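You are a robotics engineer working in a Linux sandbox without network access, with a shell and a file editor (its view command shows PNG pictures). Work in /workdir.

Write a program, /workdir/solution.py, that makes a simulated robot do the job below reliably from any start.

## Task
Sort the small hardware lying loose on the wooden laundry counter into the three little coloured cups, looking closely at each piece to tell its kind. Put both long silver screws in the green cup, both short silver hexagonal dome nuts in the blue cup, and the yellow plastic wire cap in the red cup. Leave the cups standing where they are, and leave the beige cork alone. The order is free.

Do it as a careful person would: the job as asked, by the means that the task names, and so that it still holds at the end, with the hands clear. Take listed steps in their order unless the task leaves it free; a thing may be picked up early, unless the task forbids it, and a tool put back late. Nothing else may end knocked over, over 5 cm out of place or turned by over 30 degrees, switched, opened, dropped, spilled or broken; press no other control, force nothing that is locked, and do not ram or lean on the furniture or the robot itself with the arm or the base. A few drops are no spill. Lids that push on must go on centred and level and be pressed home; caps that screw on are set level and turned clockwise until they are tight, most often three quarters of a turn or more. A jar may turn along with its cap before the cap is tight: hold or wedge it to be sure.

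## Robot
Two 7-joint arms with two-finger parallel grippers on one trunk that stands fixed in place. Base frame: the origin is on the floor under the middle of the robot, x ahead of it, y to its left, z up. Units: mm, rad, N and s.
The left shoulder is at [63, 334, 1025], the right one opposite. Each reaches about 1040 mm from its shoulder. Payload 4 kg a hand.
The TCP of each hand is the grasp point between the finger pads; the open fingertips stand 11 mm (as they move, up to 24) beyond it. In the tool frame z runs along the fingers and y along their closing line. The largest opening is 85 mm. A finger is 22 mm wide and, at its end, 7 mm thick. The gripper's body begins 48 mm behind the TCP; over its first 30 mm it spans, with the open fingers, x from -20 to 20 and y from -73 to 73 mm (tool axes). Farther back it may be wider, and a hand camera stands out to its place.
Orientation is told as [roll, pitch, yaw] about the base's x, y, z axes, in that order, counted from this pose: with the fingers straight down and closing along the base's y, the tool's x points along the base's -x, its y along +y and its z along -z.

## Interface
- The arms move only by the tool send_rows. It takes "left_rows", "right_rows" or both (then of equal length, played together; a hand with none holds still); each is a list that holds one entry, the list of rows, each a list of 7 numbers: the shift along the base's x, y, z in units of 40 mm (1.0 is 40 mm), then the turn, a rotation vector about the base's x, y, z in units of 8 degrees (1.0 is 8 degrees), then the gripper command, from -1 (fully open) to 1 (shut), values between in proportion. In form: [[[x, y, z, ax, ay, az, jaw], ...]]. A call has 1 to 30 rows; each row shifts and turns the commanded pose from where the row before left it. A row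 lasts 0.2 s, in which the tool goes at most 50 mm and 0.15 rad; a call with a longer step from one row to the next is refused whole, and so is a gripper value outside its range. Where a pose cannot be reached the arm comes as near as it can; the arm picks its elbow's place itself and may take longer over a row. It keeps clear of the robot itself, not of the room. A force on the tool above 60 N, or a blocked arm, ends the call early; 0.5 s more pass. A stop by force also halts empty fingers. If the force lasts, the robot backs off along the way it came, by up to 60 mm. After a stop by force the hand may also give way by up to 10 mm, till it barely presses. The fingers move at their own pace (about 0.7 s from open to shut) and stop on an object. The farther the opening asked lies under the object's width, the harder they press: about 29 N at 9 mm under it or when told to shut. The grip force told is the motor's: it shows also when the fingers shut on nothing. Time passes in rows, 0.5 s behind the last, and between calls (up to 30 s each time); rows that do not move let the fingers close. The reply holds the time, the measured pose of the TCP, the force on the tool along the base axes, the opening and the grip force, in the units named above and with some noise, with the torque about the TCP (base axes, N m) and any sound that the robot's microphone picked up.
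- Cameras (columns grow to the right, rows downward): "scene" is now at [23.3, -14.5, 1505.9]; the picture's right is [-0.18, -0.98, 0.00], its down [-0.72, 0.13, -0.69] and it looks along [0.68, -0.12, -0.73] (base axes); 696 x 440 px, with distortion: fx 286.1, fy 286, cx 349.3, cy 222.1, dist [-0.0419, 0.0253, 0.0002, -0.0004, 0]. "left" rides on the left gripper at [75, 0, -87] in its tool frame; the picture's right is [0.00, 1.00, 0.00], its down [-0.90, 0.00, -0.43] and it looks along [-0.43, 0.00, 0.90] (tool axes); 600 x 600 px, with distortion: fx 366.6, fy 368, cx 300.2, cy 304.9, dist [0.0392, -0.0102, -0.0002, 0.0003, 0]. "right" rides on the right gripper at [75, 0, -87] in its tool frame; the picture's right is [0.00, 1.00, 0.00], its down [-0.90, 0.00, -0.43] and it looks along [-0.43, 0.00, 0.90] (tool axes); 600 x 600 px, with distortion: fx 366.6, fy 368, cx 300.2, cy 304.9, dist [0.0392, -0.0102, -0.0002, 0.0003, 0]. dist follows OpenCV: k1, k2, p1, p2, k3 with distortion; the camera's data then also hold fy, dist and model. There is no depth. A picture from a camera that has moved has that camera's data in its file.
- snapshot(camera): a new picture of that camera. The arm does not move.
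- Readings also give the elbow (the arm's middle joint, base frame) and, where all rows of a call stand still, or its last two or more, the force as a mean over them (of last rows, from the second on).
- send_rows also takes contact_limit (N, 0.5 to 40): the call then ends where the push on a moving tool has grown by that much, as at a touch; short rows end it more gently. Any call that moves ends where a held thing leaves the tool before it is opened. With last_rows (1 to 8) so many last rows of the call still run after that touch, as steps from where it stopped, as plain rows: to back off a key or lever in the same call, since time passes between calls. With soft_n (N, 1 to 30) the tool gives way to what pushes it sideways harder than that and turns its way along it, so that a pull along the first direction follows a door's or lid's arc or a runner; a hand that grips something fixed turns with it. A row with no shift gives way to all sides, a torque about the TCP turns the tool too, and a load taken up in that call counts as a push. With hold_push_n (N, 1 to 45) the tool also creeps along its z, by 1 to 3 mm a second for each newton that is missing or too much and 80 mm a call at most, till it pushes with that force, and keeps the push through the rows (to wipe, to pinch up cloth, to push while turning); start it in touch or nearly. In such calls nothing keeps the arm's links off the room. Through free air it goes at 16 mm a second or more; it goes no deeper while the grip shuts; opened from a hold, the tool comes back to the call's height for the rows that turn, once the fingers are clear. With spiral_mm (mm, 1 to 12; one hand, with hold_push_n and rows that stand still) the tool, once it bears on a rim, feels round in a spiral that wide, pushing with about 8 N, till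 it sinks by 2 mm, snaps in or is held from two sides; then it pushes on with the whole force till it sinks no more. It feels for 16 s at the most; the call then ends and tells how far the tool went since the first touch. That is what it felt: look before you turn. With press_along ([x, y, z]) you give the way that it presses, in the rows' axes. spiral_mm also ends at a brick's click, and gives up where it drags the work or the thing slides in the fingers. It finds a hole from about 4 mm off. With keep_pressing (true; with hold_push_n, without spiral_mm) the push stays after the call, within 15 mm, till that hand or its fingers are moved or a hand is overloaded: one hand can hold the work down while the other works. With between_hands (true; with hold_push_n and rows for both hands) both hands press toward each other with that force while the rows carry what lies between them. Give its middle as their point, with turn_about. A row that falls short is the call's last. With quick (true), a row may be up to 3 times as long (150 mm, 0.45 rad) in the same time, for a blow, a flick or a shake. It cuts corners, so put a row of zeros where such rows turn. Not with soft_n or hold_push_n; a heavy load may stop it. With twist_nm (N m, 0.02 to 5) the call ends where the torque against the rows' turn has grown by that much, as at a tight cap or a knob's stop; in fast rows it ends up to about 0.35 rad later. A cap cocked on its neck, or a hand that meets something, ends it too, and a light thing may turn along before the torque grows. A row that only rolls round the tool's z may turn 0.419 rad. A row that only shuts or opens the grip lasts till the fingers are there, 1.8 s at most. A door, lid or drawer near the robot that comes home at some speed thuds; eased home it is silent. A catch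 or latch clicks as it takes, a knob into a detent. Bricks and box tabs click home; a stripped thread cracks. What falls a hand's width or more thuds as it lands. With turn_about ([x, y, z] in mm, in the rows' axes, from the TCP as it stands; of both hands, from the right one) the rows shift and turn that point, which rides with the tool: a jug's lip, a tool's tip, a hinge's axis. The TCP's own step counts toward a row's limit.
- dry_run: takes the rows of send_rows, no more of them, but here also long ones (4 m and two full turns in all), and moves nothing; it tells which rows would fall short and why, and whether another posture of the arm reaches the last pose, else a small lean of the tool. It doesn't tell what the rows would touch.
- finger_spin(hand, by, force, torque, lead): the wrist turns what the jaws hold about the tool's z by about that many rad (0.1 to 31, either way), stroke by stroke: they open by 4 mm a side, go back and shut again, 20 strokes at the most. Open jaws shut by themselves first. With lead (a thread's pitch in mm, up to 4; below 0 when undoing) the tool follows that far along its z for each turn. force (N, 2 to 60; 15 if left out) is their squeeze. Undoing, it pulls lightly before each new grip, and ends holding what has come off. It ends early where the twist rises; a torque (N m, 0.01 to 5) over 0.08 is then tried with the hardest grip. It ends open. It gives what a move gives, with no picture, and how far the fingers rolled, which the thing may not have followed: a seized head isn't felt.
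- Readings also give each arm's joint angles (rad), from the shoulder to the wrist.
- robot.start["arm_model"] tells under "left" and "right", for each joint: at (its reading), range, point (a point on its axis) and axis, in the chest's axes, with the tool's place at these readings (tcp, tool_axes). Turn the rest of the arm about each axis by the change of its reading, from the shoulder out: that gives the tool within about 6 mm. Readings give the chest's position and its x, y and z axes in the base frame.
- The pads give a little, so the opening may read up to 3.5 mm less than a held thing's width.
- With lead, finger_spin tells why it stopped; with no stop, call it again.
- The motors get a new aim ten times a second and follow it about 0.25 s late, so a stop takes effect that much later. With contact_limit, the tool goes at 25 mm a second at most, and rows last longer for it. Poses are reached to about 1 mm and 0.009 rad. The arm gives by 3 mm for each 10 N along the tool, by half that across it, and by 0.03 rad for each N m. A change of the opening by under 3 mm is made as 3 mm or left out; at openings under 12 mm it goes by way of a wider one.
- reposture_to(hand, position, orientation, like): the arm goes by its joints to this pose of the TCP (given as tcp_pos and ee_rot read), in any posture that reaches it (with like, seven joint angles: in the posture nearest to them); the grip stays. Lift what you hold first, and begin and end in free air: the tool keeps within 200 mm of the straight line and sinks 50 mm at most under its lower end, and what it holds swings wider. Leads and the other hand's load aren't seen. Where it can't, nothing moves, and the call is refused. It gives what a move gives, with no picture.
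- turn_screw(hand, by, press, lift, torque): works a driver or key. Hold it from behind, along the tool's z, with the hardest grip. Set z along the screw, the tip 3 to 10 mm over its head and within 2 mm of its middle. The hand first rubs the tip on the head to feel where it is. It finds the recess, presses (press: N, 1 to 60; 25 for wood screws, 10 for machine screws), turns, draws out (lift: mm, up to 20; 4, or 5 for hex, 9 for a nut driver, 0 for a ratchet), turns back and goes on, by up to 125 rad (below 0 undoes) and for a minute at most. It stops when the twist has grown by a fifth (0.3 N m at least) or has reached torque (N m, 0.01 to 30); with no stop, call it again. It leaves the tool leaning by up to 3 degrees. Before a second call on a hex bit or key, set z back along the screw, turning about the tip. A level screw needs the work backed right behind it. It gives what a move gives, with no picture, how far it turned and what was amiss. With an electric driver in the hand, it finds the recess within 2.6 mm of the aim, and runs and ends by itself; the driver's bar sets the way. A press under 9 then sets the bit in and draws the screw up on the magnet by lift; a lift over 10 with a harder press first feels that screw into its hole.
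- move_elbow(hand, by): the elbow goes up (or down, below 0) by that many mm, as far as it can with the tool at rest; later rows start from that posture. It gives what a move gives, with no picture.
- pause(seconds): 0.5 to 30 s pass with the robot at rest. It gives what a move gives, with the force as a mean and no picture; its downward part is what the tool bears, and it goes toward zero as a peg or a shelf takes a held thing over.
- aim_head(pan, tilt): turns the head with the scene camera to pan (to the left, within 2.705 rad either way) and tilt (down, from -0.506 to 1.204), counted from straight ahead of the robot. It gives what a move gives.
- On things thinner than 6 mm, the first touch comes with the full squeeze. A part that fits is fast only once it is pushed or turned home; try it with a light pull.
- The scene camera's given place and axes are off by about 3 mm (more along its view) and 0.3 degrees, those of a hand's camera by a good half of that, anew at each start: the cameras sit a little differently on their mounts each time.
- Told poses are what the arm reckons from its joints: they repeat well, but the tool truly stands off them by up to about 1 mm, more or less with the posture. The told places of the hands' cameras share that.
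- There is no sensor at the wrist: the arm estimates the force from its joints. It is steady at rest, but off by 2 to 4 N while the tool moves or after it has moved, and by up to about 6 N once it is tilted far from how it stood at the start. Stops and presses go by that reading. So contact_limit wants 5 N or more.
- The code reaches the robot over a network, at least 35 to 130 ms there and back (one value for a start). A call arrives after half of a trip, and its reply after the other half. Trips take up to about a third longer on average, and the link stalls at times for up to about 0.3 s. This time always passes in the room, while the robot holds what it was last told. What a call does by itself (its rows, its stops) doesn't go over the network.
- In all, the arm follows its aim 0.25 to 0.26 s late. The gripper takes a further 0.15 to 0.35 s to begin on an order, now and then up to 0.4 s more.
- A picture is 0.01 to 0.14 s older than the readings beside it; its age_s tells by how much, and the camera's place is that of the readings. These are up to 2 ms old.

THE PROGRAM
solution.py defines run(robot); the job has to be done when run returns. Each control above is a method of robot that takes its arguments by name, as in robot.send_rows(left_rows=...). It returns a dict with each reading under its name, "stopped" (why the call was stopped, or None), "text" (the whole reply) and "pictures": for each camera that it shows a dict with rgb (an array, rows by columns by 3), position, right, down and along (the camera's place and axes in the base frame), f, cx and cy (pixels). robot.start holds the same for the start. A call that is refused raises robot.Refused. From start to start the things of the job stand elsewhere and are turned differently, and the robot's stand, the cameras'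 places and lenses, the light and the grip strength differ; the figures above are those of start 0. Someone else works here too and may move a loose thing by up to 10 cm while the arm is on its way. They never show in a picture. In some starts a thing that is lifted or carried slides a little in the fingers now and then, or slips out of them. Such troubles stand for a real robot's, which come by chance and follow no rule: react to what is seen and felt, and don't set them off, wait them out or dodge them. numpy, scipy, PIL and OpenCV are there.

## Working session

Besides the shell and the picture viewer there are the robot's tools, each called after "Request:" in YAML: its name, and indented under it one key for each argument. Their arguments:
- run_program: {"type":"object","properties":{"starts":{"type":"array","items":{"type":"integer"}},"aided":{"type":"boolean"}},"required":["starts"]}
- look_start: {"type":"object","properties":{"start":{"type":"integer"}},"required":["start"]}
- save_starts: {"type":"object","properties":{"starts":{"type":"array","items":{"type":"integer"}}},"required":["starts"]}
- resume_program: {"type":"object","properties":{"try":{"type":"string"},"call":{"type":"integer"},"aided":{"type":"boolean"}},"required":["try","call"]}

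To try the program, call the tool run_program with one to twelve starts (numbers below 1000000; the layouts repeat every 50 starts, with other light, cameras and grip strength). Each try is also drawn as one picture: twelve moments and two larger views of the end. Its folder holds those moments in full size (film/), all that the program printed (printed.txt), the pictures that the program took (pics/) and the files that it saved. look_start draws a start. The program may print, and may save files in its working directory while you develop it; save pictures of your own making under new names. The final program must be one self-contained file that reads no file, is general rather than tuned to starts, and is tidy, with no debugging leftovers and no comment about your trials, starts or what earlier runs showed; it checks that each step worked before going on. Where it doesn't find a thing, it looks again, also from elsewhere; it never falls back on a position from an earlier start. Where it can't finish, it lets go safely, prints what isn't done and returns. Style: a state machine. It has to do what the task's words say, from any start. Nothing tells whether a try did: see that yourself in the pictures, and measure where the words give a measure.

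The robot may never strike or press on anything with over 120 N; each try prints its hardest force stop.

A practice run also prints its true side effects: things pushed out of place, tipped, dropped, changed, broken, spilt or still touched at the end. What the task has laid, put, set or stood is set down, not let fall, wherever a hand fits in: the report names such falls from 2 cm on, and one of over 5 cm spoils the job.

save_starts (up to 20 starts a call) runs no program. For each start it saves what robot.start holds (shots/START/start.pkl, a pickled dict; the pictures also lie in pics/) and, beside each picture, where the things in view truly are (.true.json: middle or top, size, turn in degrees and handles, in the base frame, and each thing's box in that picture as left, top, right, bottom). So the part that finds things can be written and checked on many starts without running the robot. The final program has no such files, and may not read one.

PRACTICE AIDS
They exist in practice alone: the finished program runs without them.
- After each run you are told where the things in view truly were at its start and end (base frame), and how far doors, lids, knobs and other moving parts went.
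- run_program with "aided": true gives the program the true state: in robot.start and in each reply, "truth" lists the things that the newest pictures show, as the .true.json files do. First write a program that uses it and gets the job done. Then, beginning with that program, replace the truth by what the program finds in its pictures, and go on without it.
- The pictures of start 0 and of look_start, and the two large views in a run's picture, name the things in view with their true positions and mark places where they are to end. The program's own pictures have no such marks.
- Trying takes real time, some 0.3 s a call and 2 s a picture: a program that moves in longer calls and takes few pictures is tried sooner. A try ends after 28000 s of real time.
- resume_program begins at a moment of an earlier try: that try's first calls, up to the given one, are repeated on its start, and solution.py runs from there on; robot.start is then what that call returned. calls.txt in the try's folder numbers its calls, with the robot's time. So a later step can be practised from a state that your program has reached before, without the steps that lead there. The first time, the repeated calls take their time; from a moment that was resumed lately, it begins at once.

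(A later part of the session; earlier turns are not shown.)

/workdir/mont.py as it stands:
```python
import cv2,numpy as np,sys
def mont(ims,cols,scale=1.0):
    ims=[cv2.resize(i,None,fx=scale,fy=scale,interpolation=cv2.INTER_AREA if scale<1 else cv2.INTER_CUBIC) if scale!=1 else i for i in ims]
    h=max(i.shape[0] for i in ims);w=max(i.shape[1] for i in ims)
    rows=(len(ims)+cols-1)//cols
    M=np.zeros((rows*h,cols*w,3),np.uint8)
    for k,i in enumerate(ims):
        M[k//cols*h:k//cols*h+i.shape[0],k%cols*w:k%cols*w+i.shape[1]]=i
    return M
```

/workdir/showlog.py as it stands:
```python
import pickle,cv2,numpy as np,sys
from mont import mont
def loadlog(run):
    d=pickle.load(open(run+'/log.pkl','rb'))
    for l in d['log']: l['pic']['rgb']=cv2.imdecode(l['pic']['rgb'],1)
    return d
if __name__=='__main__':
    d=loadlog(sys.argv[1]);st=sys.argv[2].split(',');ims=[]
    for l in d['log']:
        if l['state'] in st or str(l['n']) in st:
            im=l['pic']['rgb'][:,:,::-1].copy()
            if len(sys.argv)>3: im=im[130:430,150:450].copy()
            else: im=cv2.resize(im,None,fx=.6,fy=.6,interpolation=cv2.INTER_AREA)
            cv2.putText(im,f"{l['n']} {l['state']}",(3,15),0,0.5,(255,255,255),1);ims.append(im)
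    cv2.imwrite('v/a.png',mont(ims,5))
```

View /workdir/v/a.png

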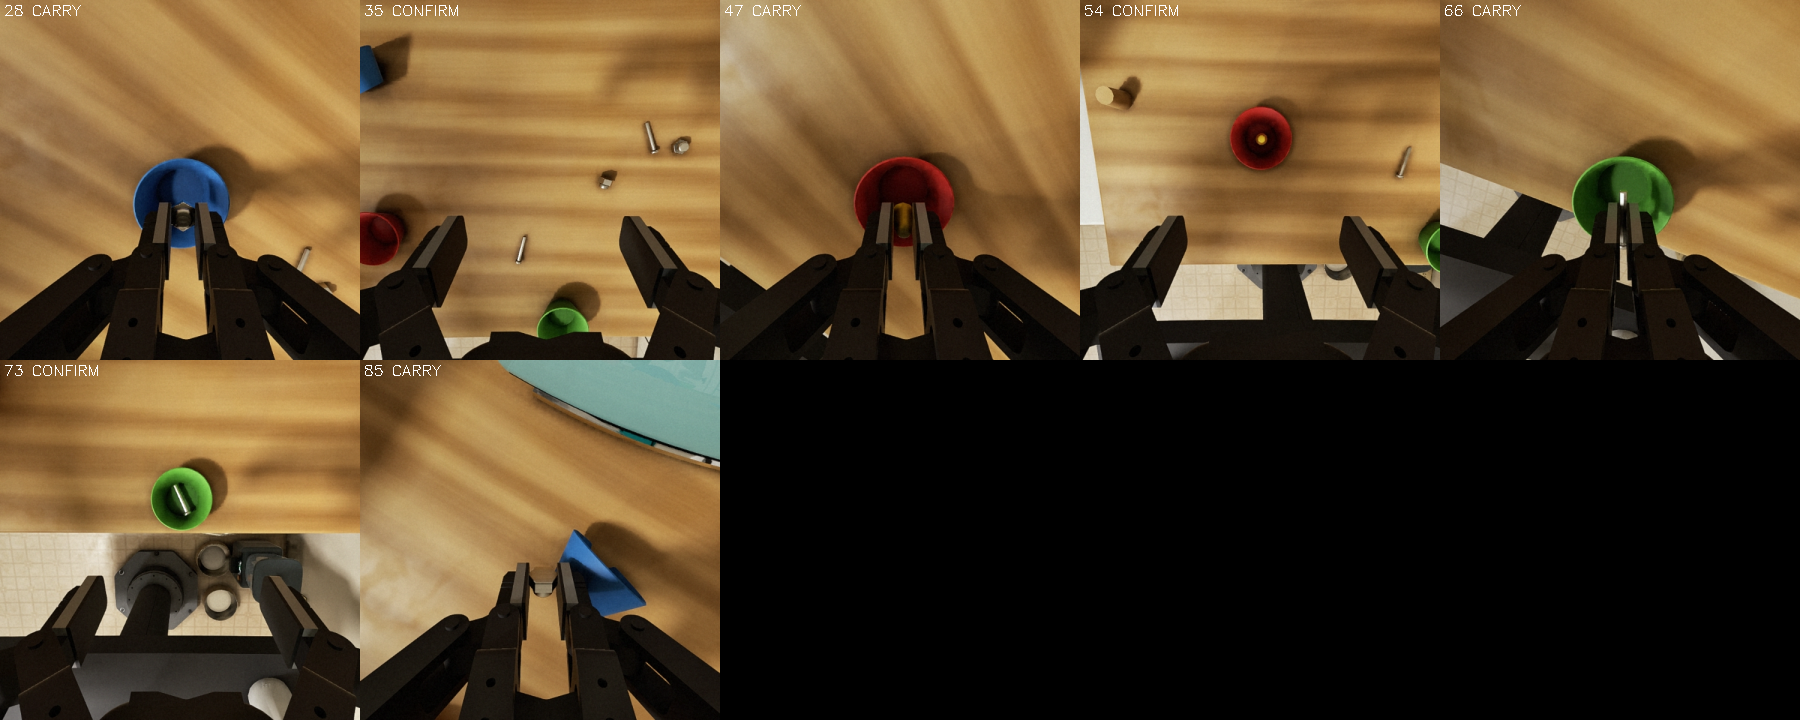

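```bash
cd /workdir; cat > t2.py <<'E'
from showlog import *
import glob
ims=[]
for run,ns in (('008_start2',[6,12]),('008_start10',[8,16]),('008_start12',[6]),('008_start27',[10]),('008_start25',[14]),('008_start11',[8])):
    d=loadlog('runs/'+run)
    L=[l for l in d['log'] if l['state']=='SURVEY']
    for n in ns:
        l=L[(n-6)//2]
        f=cv2.GaussianBlur(l['pic']['rgb'].astype(np.float32),(0,0),0.9)+10
        G=np.log(f);a=G[...,0]-G[...,1];b=G[...,1]-G[...,2]
        a0=np.median(a[:340]);b0=np.median(b[:340]);print(run,n,a0,b0)
        v=np.dstack([a*0+128,128+(b-b0)*250,128+(a-a0)*400]).clip(0,255).astype(np.uint8)
        ims.append(np.vstack([l['pic']['rgb'][:420,:,::-1],v[:420]]))
cv2.imwrite('v/a.png',mont(ims,4,0.75))
E
python3 t2.py
```

```text
008_start2 6 0.3079908 0.540009
008_start2 12 0.325526 0.5685942
008_start10 8 0.2732017 0.54324126
008_start10 16 0.23843479 0.5176544
008_start12 6 0.21998572 0.48400903
008_start27 10 0.30710673 0.5630164
008_start25 14 0.30577016 0.5500717
008_start11 8 0.33536744 0.5443351
```

View /workdir/v/a.png

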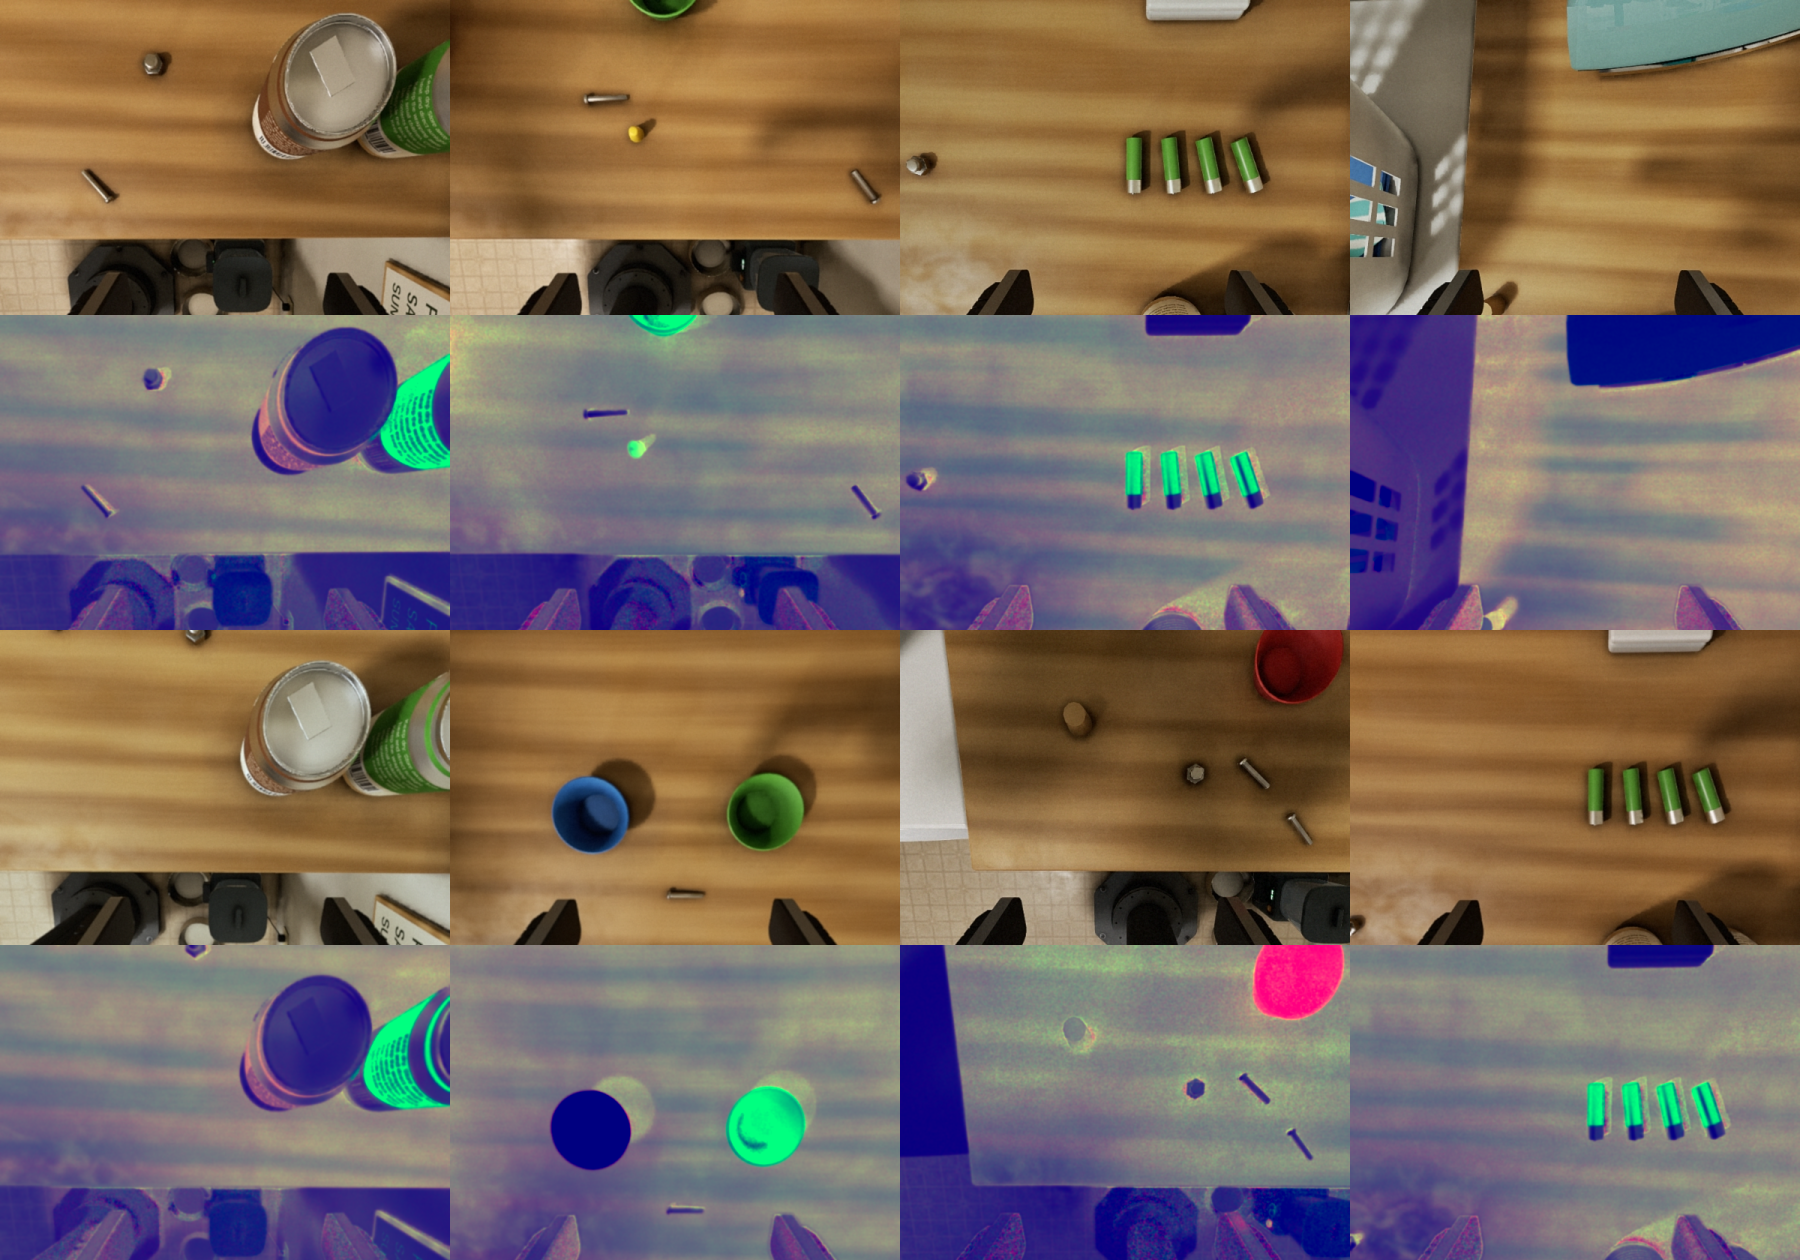

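```bash
cd /workdir; ls; ls src runs; cat src/1_head.py src/2_arms.py
```

```text
__pycache__
geo.py
kin.py
mont.py
pics
runs
shots
showlog.py
solution.py
src
start0
t1.py
t2.py
tr.py
trace.py
v
runs:
003_start0
004_start0
005_start19
006_start19
007_start19
008_start10
008_start11
008_start12
008_start2
008_start25
008_start27

src:
1_head.py
2_arms.py
3_truth.py
4_room.py
5_job.py
9_dev.py
"""Sort two screws, two dome nuts and a wire cap from the counter into three coloured cups.

Lengths are in mm and angles in rad, in the robot's base frame. A hand's pose is the vector
[x, y, z, heading, lean x, lean y]: the point between the fingertips, the direction in which
the hand's camera stands out, and how far the fingers point away from straight down.
"""
from dataclasses import dataclass
from enum import Enum, auto
from itertools import product

import cv2
import numpy as np
from scipy.spatial.transform import Rotation


@dataclass(frozen=True)
class Kind:
    """A kind of hardware: where it belongs, its size and how it is gripped."""
    cup: str
    count: int
    length: float
    width: float
    height: float
    opening: float      # of the fingers on the way down
    held: tuple         # range of openings that mean it is in the fingers
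    tip_gap: float      # fingertips above the counter when they shut
    roll: float         # sideways lean that a grip tolerates well


KINDS = {
    "screw": Kind("green", 2, 37, 9, 7, 22, (2.0, 11.0), 0.6, 0.10),
    "nut": Kind("blue", 2, 18, 18, 13, 31, (8.0, 21.0), 1.2, 0.16),
    "cap": Kind("red", 1, 14, 14, 22, 29, (5.0, 24.0), 3.0, 0.16),
}
CUPS = ("green", "blue", "red")

# The counter and what is on it; heights are counted from the counter's top.
TOP = 900.0
CUP_HEIGHT, CUP_FLOOR = 31.0, 4.0
CUP_RADIUS, CUP_FLOOR_RADIUS = 33.0, 17.5
CORK_HEIGHT, CORK_RADIUS = 30.0, 11.0
LOW, TALL = 32.0, 130.0                 # small things; bulky things such as cans
SIDE_GAP, SIDE_HEIGHT = 30.0, 230.0     # the laundry basket and the wall beside the counter
SHELF_DEPTH, SHELF_HEIGHT = 230.0, 235.0    # what hangs from the back wall
CARRY, TRAVEL = 40.0, 145.0             # fingertips over the small things; over all things

# The robot.
HANDS = ("left", "right")
SHOULDER = {"left": np.array([60.0, 330.0, 1025.0]), "right": np.array([60.0, -330.0, 1025.0])}
PARKED = {"left": np.array([310.0, 400.0, 1190.0, 0, 0, 0]),
          "right": np.array([310.0, -350.0, 1190.0, 0, 0, 0])}
GATE = {"left": np.array([460.0, 150.0, 1170.0, 0, 0.1, 0]),      # on the way from there
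        "right": np.array([460.0, -280.0, 1170.0, 0, 0.1, 0])}
TIP = 24.0                              # nearly shut fingertips beyond the TCP
WRIST = 333.5                           # wrist joint behind the fingertips
REACH = 724.0                           # shoulder to wrist joint, short of a straight arm
WIDE = 85.0
LENS = np.array([75.0, 0.0, -87.0 - TIP])
DOWN = np.diag([1.0, -1.0, -1.0])


@dataclass(eq=False)
class Thing:
    """Something seen on the counter; axis is the direction that the fingers should lie along."""
    name: str
    xy: np.ndarray
    axis: float = 0.0
    period: float = 0.0     # the grip may be turned by multiples of this; 0 for any turn
    quality: float = 1.0


class Hindered(Exception):
    """A step did not go as planned."""


def unit(angle):
    return np.stack([np.cos(angle), np.sin(angle)], axis=-1)


def bearing(vector):
    return np.arctan2(vector[..., 1], vector[..., 0])


def norm(vector):
    return np.linalg.norm(vector, axis=-1)


def wrap(angle, period=2 * np.pi):
    return (angle + period / 2) % period - period / 2


def axes(poses):
    """The tool's axes, as columns, for one pose or many."""
    poses = np.asarray(poses, float)
    flat = poses.reshape(-1, 6)
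    zero = np.zeros(len(flat))
    lean = Rotation.from_rotvec(np.c_[flat[:, 5], -flat[:, 4], zero])
    turn = Rotation.from_rotvec(np.c_[zero, zero, flat[:, 3]])
    return ((lean * turn).as_matrix() @ DOWN).reshape(poses.shape[:-1] + (3, 3))


def carried(poses, points):
    """Where points that ride with the tool lie at these poses."""
    return np.asarray(poses)[..., None, :3] + points @ np.swapaxes(axes(poses), -1, -2)


def shifted(pose, x=0.0, y=0.0, z=0.0):
    return pose + np.array([x, y, z, 0, 0, 0])


class Arms:
    """Moves the hands along straight lines and keeps the latest readings."""

    def __init__(self, robot):
        self.robot = robot
        self.now = robot.start
        self.asked = {hand: WIDE for hand in HANDS}
        self.aim = {hand: None for hand in HANDS}   # the commanded pose, where the hand is held off it
        self.twist_sign = {hand: np.sign(robot.start["arm_model"][hand]["axis"][6][2]) for hand in HANDS}

    def pose(self, hand):
        tool = Rotation.from_euler("xyz", self.now[hand + "_ee_rot"]).as_matrix() @ np.diag([-1, 1, -1])
        along = tool[:, 2]
        lean = unit(bearing(along)) * np.arctan2(norm(along[:2]), -along[2])
        upright = Rotation.from_rotvec([-lean[1], lean[0], 0]).apply(tool[:, 0])
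        tip = self.now[hand + "_tcp_pos"] + TIP * along
        # The last joint is mid-range with the camera away from the shoulder; it tells the full turns.
        rough = bearing(tip - SHOULDER[hand]) + self.twist_sign[hand] * self.now[hand + "_joint angles"][6]
        return np.r_[tip, rough + wrap(bearing(upright) - rough), lean]

    def opening(self, hand):
        return self.now[hand + "_gripper_width"]

    def rows(self, hand, waypoints, step):
        """Rows for send_rows that lead from the hand's pose through the waypoints."""
        poses = [self.pose(hand) if self.aim[hand] is None else self.aim[hand]]
        self.aim[hand] = None
        for goal in waypoints:
            change = goal - poses[-1]
            count = max(norm(change[:3]) / step, (abs(change[3]) + norm(change[4:])) / 0.14, 1)
            poses.extend(np.linspace(poses[-1], goal, int(np.ceil(count)) + 1)[1:])
        tools = axes(poses)
        shifts = np.diff(np.array(poses)[:, :3] - TIP * tools[:, :, 2], axis=0) / 40
        turns = Rotation.from_matrix(tools[1:] @ tools[:-1].transpose(0, 2, 1)).as_rotvec()
        jaw = np.full(len(shifts), 1 - 2 * self.asked[hand] / WIDE)
        return np.c_[shifts, turns / np.radians(8), jaw].tolist()

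    def send(self, hand, rows, **options):
        """Plays the rows; returns why they were stopped, if they were."""
        for first in range(0, len(rows), 30):
            self.now = self.robot.send_rows(**{hand + "_rows": [rows[first:first + 30]]}, **options)
            if self.now["stopped"]:
                return self.now["stopped"]
        return None

    def move(self, hand, *waypoints, opening=None, step=42.0, **options):
        """Moves through free air, and checks that the hand arrived."""
        if opening is not None:
            self.asked[hand] = opening
        stopped = self.send(hand, self.rows(hand, waypoints, step), **options)
        miss = self.pose(hand) - waypoints[-1]
        if stopped or norm(miss[:3]) > 5 or norm(miss[3:]) > 0.06:
            raise Hindered(stopped or f"the {hand} hand fell {norm(miss[:3]):.0f} mm short")

    def fold(self, hand):
        """Goes to the parking place by the joints, into the posture with the elbow up."""
        place = PARKED[hand][:3] + [0, 0, TIP]
        swing = self.twist_sign[hand] * bearing(place - SHOULDER[hand])
        self.now = self.robot.reposture_to(hand=hand, position=place.tolist(), orientation=[0, 0, np.pi],
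                                           like=[swing, -0.1, 0, 1.42, 0, 1.82, -swing])
        if self.now["stopped"]:
            raise Hindered(self.now["stopped"])

    def feel(self, hand, goal, step):
        """Moves gently towards the goal; returns whether a touch ended the move."""
        stopped = self.send(hand, self.rows(hand, [goal], step), contact_limit=5.5)
        if not stopped and norm(self.pose(hand)[:3] - goal[:3]) > 1.5:
            self.aim[hand] = goal
        return bool(stopped)

    def grip(self, hand, opening):
        """Drives the fingers to this opening with the hand at rest; returns the opening reached."""
        self.asked[hand] = opening
        self.send(hand, [[0, 0, 0, 0, 0, 0, 1 - 2 * opening / WIDE]])
        return self.opening(hand)
```

```bash
cd /workdir; cat src/3_truth.py src/4_room.py
```

```text
class HandView:
    truth = None
    def __init__(self, picture, opening, room):
        self.p = picture
    def pix(self, xy):
        p = self.p; d = np.r_[xy, TOP] - p["position"]
        return p["cx"] + p["f"] * (d @ p["right"]) / (d @ p["along"]), p["cy"] + p["f"] * (d @ p["down"]) / (d @ p["along"])
    def vis(self, xy):
        u, v = self.pix(xy); return 20 < u < 580 and 20 < v < 350
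    def things(self):
        out = []
        T = HandView.truth
        for t in T:
            c = np.array(t["centre"])
            if c[2] > 1000 or not self.vis(c[:2]): continue
            if t["name"] == "muffin cup":
                u, v = self.pix(c[:2]); u = int(u); v = int(v)
                px = self.p["rgb"][max(v-25,0):v+5, max(u-25,0):u+25].reshape(-1, 3).astype(float) + 5
                s = [np.mean(px[:, 1] > 1.3 * np.maximum(px[:, 0], px[:, 2])), np.mean(px[:, 2] > 1.3 * px[:, 0]), np.mean(px[:, 0] > 2.5 * px[:, 1])]
                if max(s) > 0.3: out.append(Thing(CUPS[int(np.argmax(s))], c[:2]))
            elif t["name"] == "cork": out.append(Thing("cork", c[:2]))
            elif t["name"] in ("wood screw", "cap nut", "wire cap"):
                if any(k["name"] == "muffin cup" and norm(np.array(k["centre"][:2]) - c[:2]) < 26 for k in T): continue
                n = {"wood screw": "screw", "cap nut": "nut", "wire cap": "cap"}[t["name"]]
                out.append(Thing(n, c[:2], np.radians(t["yaw"] + 90), {"screw": np.pi, "nut": np.pi / 3, "cap": 0}[n]))
        return out
    def shows_bare(self, xy):
        return self.vis(xy) and not any(norm(np.array(t["centre"][:2]) - xy) < 8 for t in HandView.truth)
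    def ground(self, cells, found):
        bare = np.ones(cells.shape[:2], bool)
        for t in HandView.truth:
            if "can" in t["name"].split(): return bare & False | (norm(cells - t["centre"][:2]) < 36), ~bare
        return ~bare, ~bare

def counter_corners(picture):
    p = picture; rgb = cv2.GaussianBlur(p["rgb"].astype(np.float32), (0, 0), 1) + 8
    X, Y = np.meshgrid(np.arange(200, 1300, 4.), np.arange(-900, 600, 4.), indexing="ij")
    R = np.array([p["right"], p["down"], p["along"]]); K = np.array([[p["f"], 0, p["cx"]], [0, p["fy"], p["cy"]], [0, 0, 1]])
    uv = cv2.projectPoints((np.stack([X, Y, X * 0 + TOP], -1).reshape(-1, 3) - p["position"]) @ R.T, np.zeros(3), np.zeros(3), K, p["dist"])[0].reshape(X.shape + (2,)).astype(np.float32)
    im = cv2.remap(rgb, uv[..., 0], uv[..., 1], cv2.INTER_LINEAR, borderValue=(1, 1, 1))
    s = np.log(im[..., 0] / im[..., 2]); ref = np.median(s[(X > 560) & (X < 800) & (Y > -300) & (Y < 100)])
    m = cv2.morphologyEx((s > 0.72 * ref).astype(np.uint8), cv2.MORPH_OPEN, disc(6))
    n, lab, st, _ = cv2.connectedComponentsWithStats(m); m = lab == 1 + np.argmax(st[1:, 4])
    xs = X[m.sum(1) > 25, 0]; ys = Y[0, m.sum(0) > 25]
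    print("counter", xs[[0, -1]], ys[[0, -1]])
    return np.array([xs[0] + 15, ys[0]]), np.array([xs[-1], ys[-1]])

class Room:
    """What is known of the counter: its edges, the things on it and the space they take."""
    CELL = 2.0

    def __init__(self, low, high):
        self.low, self.high = low, high     # corners of the top: front right, back left
        self.origin = low - 150
        spans = [np.arange(a, b + 150, self.CELL) for a, b in zip(self.origin, high)]
        self.cells = np.stack(np.meshgrid(*spans, indexing="ij"), axis=-1)
        self.seen = np.zeros(self.cells.shape[:2], bool)
        self.bare = np.zeros(self.cells.shape[:2], bool)
        self.things = []

    def holds(self, xy, margin=0.0):
        """Whether these places are on the counter, at least a margin from its edges."""
        return np.all((xy > self.low + margin) & (xy < self.high - margin), axis=-1)

    def nearest(self, name, xy, within=np.inf):
        near = [t for t in self.things if t.name == name and norm(t.xy - xy) < within]
        return min(near, key=lambda t: norm(t.xy - xy), default=None)

    def cup(self, colour):
        return next((t for t in self.things if t.name == colour), None)

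    def absorb(self, view, found):
        """Replaces what was believed about the part of the counter that a view shows."""
        def outdated(old):
            again = any(new.name == old.name and (old.name in CUPS or norm(new.xy - old.xy) < 12)
                        for new in found)
            return again or view.shows_bare(old.xy)

        self.things = [old for old in self.things if not outdated(old)] + found
        seen, bare = view.ground(self.cells, found)
        self.seen |= seen
        self.bare |= bare

    def obstacles(self, without):
        """Layers of obstacles: their height and the distance to them from each cell."""
        clutter = (self.seen & ~self.bare & self.holds(self.cells, 10)).astype(np.uint8)
        clutter = cv2.morphologyEx(clutter, cv2.MORPH_OPEN, disc(1))
        tall = cv2.morphologyEx(cv2.morphologyEx(clutter, cv2.MORPH_CLOSE, disc(2)),
                                cv2.MORPH_OPEN, disc(11))
        low = clutter > 0
        for thing in self.things:
            radius = (CUP_RADIUS if thing.name in CUPS else
                      KINDS[thing.name].width / 2 if thing.name in KINDS else CORK_RADIUS)
            half = (KINDS["screw"].length / 2 - radius) * (thing.name == "screw")
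            offset = self.cells - thing.xy
            along = np.clip(offset @ unit(thing.axis), -half, half)
            gap = norm(offset - along[..., None] * unit(thing.axis)) - radius
            low = low & (gap > 5) if thing is without else low | (gap < 0)
        y = self.cells[..., 1]
        sides = (y < self.low[1] - SIDE_GAP) | (y > self.high[1] + SIDE_GAP)
        return [(height, self.CELL * np.minimum(cv2.distanceTransform(np.uint8(mask == 0), cv2.DIST_L2, 5), 500))
                for height, mask in ((LOW, low), (TALL, tall), (SIDE_HEIGHT, sides))]

    def clearance(self, poses, opening, layers):
        """The least gap between the hand at each pose and the obstacles."""
        balls = hand_balls(opening)
        centres = carried(poses, balls[:, :3])
        index = np.rint((centres[..., :2] - self.origin) / self.CELL).astype(int)
        index = np.clip(index, 0, np.array(self.seen.shape) - 1)
        heights = centres[..., 2] - TOP
        gaps = [np.hypot(np.maximum(self.high[0] - SHELF_DEPTH - centres[..., 0], 0),
                         np.maximum(SHELF_HEIGHT - heights, 0))]
        for height, distance in layers:
            gaps.append(np.hypot(distance[index[..., 0], index[..., 1]], np.maximum(heights - height, 0)))
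        return (np.min(gaps, axis=0) - balls[:, 3]).min(axis=-1)


def disc(radius):
    return cv2.getStructuringElement(cv2.MORPH_ELLIPSE, (2 * radius + 1,) * 2)


def hand_balls(opening):
    """Balls (x, y, z from the fingertips, and radius) that cover the hand and its cameras."""
    half = opening / 2
    side = [(7, half + 3, -4, 5), (-7, half + 3, -4, 5), (5, half + 6, -16, 8), (-5, half + 6, -16, 8),
            (0, half + 7, -32, 13), (0, half + 10, -52, 17), (0, half / 2 + 28, -74, 20),
            (0, half / 4 + 43, -98, 20), (0, 48, -118, 20), (62, 25, -175, 26)]
    middle = [(0, 0, -125, 40), (0, 0, -170, 46), (0, 0, -220, 46), (0, 0, -270, 46),
              (0, 0, -WRIST, 55), (78, 0, -124, 25)]
    return np.array(side + [(x, -y, z, r) for x, y, z, r in side] + middle, float)


def finger_corners(opening):
    """Outer corners of the fingers' ends, from the fingertips."""
    return np.array([(x, side * (opening / 2 + thickness), z)
                     for thickness, z in ((7, 0), (13, -11), (13, -22), (14, -33), (18, -44))
                     for x in (-11, 11) for side in (-1, 1)], float)


def at_height(poses, points, height):
    """The poses, shifted so that the lowest of the tool's points is this high over the counter."""
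    poses = np.array(poses, float)
    poses[..., 2] += TOP + height - carried(poses, points)[..., 2].min(axis=-1)
    return poses


class Planner:
    """Chooses poses by cost: within reach, clear of obstacles, and leaning no more than needed."""
    IMPOSSIBLE = 1000.0

    def __init__(self, room, hand, without=None):
        self.room, self.hand = room, hand
        self.shoulder = SHOULDER[hand]
        self.layers = room.obstacles(without)

    def outward(self, xy):
        return bearing(xy - self.shoulder[:2])

    def cost(self, poses, opening):
        """What speaks against each pose, for the arm and for the things around."""
        wrists = poses[..., :3] - WRIST * axes(poses)[..., 2]
        twist = np.abs(poses[..., 3] - self.outward(poses[..., :2]))
        inward = -np.sum(poses[..., 4:] * unit(self.outward(poses[..., :2])), axis=-1)
        other = PARKED["left" if self.hand == "right" else "right"]
        apart = np.minimum(norm(poses[..., :2] - other[:2]), norm(wrists[..., :2] - other[:2]))
        barred = (norm(wrists - self.shoulder) > REACH) | (twist > 2.1) | (inward > 0.2) | (apart < 250)
        tight = np.maximum(16 - self.room.clearance(poses, opening, self.layers), 0)
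        return self.IMPOSSIBLE * barred + (tight / 6) ** 2 + 0.2 * twist ** 2

    def view(self, xy, height):
        """A pose with the camera over this place, or as near as it can come; and its cost."""
        grid = np.array(list(product(np.arange(0.25, 0.8, 0.05), np.arange(-0.4, 0.41, 0.1),
                                     np.arange(0, 241, 15))))
        poses = np.c_[np.zeros((len(grid), 2)), np.full(len(grid), TOP + height),
                      np.zeros(len(grid)), grid[:, :2]]
        poses[:, :2] = xy - grid[:, 2:] * unit(self.outward(xy)) - carried(poses, LENS[None])[:, 0, :2]
        cost = (self.cost(poses, WIDE) + (grid[:, 0] - 0.25) ** 2 * 8 + grid[:, 1] ** 2 * 12
                + grid[:, 2] / 30)
        return poses[np.argmin(cost)], cost.min()

    def raised(self, pose, opening):
        """A pose at travel height from which a straight line leads down to this one."""
        back = np.arange(0, 151, 10.0)
        poses = np.tile(pose, (len(back), 1))
        poses[:, :2] -= back[:, None] * unit(self.outward(pose[:2]))
        poses[:, 2] = max(pose[2], TOP + TRAVEL)
        cost = self.cost(poses, opening) + self.cost((poses + pose) / 2, opening) + back / 50
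        return poses[np.argmin(cost)]

    def grasp(self, piece):
        """The pose in which the fingers touch the counter on both sides of a piece; and its cost."""
        kind = KINDS[piece.name]
        outward = self.outward(piece.xy)
        headings = outward + wrap(piece.axis - outward + np.arange(0, 6.28, piece.period or np.pi / 12))
        heading, pitch, roll = np.array(list(product(
            headings, np.arange(-12, 13) * 0.05, np.arange(-8, 9) * 0.04))).T
        lean = pitch[:, None] * unit(heading) + roll[:, None] * unit(heading + np.pi / 2)
        poses = np.c_[np.tile(np.r_[piece.xy, TOP], (len(heading), 1)), heading, lean]
        poses = at_height(poses, finger_corners(kind.opening), 0)
        cost = (self.cost(poses, kind.opening) + self.cost(shifted(poses, z=CARRY), kind.opening)
                + (pitch / 0.25) ** 2 + (roll / kind.roll) ** 2 + (roll / kind.roll / 1.5) ** 4)
        return poses[np.argmin(cost)], cost.min()

    def release(self, cup, load, opening, floor, aside):
        """The deepest pose that keeps the fingers and their load off a cup's wall; and its cost."""
        outward = self.outward(cup.xy)
        turn, lean, ahead = np.array(list(product(
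            np.arange(-6, 7) * np.pi / 12, np.arange(0, 0.86, 0.03), np.arange(-4, 11, 2)))).T
        poses = np.c_[np.zeros((len(turn), 3)), outward + turn, lean[:, None] * unit(outward)]
        poses[:, :2] = (cup.xy + aside + ahead[:, None] * unit(outward)
                        - carried(poses, load)[..., :2].mean(axis=1))
        points = np.r_[load, finger_corners(opening)]
        places = carried(poses, points)
        flare = (CUP_HEIGHT - CUP_FLOOR) / (CUP_RADIUS - 1.5 - CUP_FLOOR_RADIUS)
        wall = CUP_FLOOR + flare * (norm(places[..., :2] - cup.xy) + 2.5 - CUP_FLOOR_RADIUS)
        lowest = np.clip(wall, floor + 2, CUP_HEIGHT + 4)
        poses[:, 2] = TOP + (lowest - places[..., 2]).max(axis=1)
        fall = carried(poses, load)[..., 2].mean(axis=1) - TOP - floor
        cost = (self.cost(poses, opening) + self.cost(at_height(poses, points, CARRY), opening)
                + (fall / 10) ** 2 + (lean / 0.45) ** 2 + (lean / 0.6) ** 4 + np.abs(ahead) / 8)
        return poses[np.argmin(cost)], cost.min()

    def route(self, start, goal, opening, shun):
        """Waypoints for a low carry that passes beside, not over, the things to shun."""
        across = unit(bearing(goal[:2] - start[:2]) + np.pi / 2)
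        ways, costs = [], []
        for part, aside, turned, up in product((0.25, 0.5, 0.75), np.arange(-120, 121, 20),
                                               (0, 0.5, 1), (0, TRAVEL - CARRY)):
            via = start + (goal - start) * np.array([part, part, part, turned, part, part])
            via = shifted(via, *(aside * across), up + 3)
            way = np.r_[np.linspace(start, via, 16), np.linspace(via, goal, 16)]
            cost = self.cost(way[1:-1], opening).max() + abs(aside) / 60 + abs(turned - part) + up / 15
            for thing in shun:
                room = CUP_RADIUS + 35 if thing.name in CUPS else CORK_RADIUS + 30
                cost += (max(room - norm(way[:, :2] - thing.xy).min(), 0) / 15) ** 2
            ways.append([via, goal])
            costs.append(cost)
        return ways[np.argmin(costs)]
```

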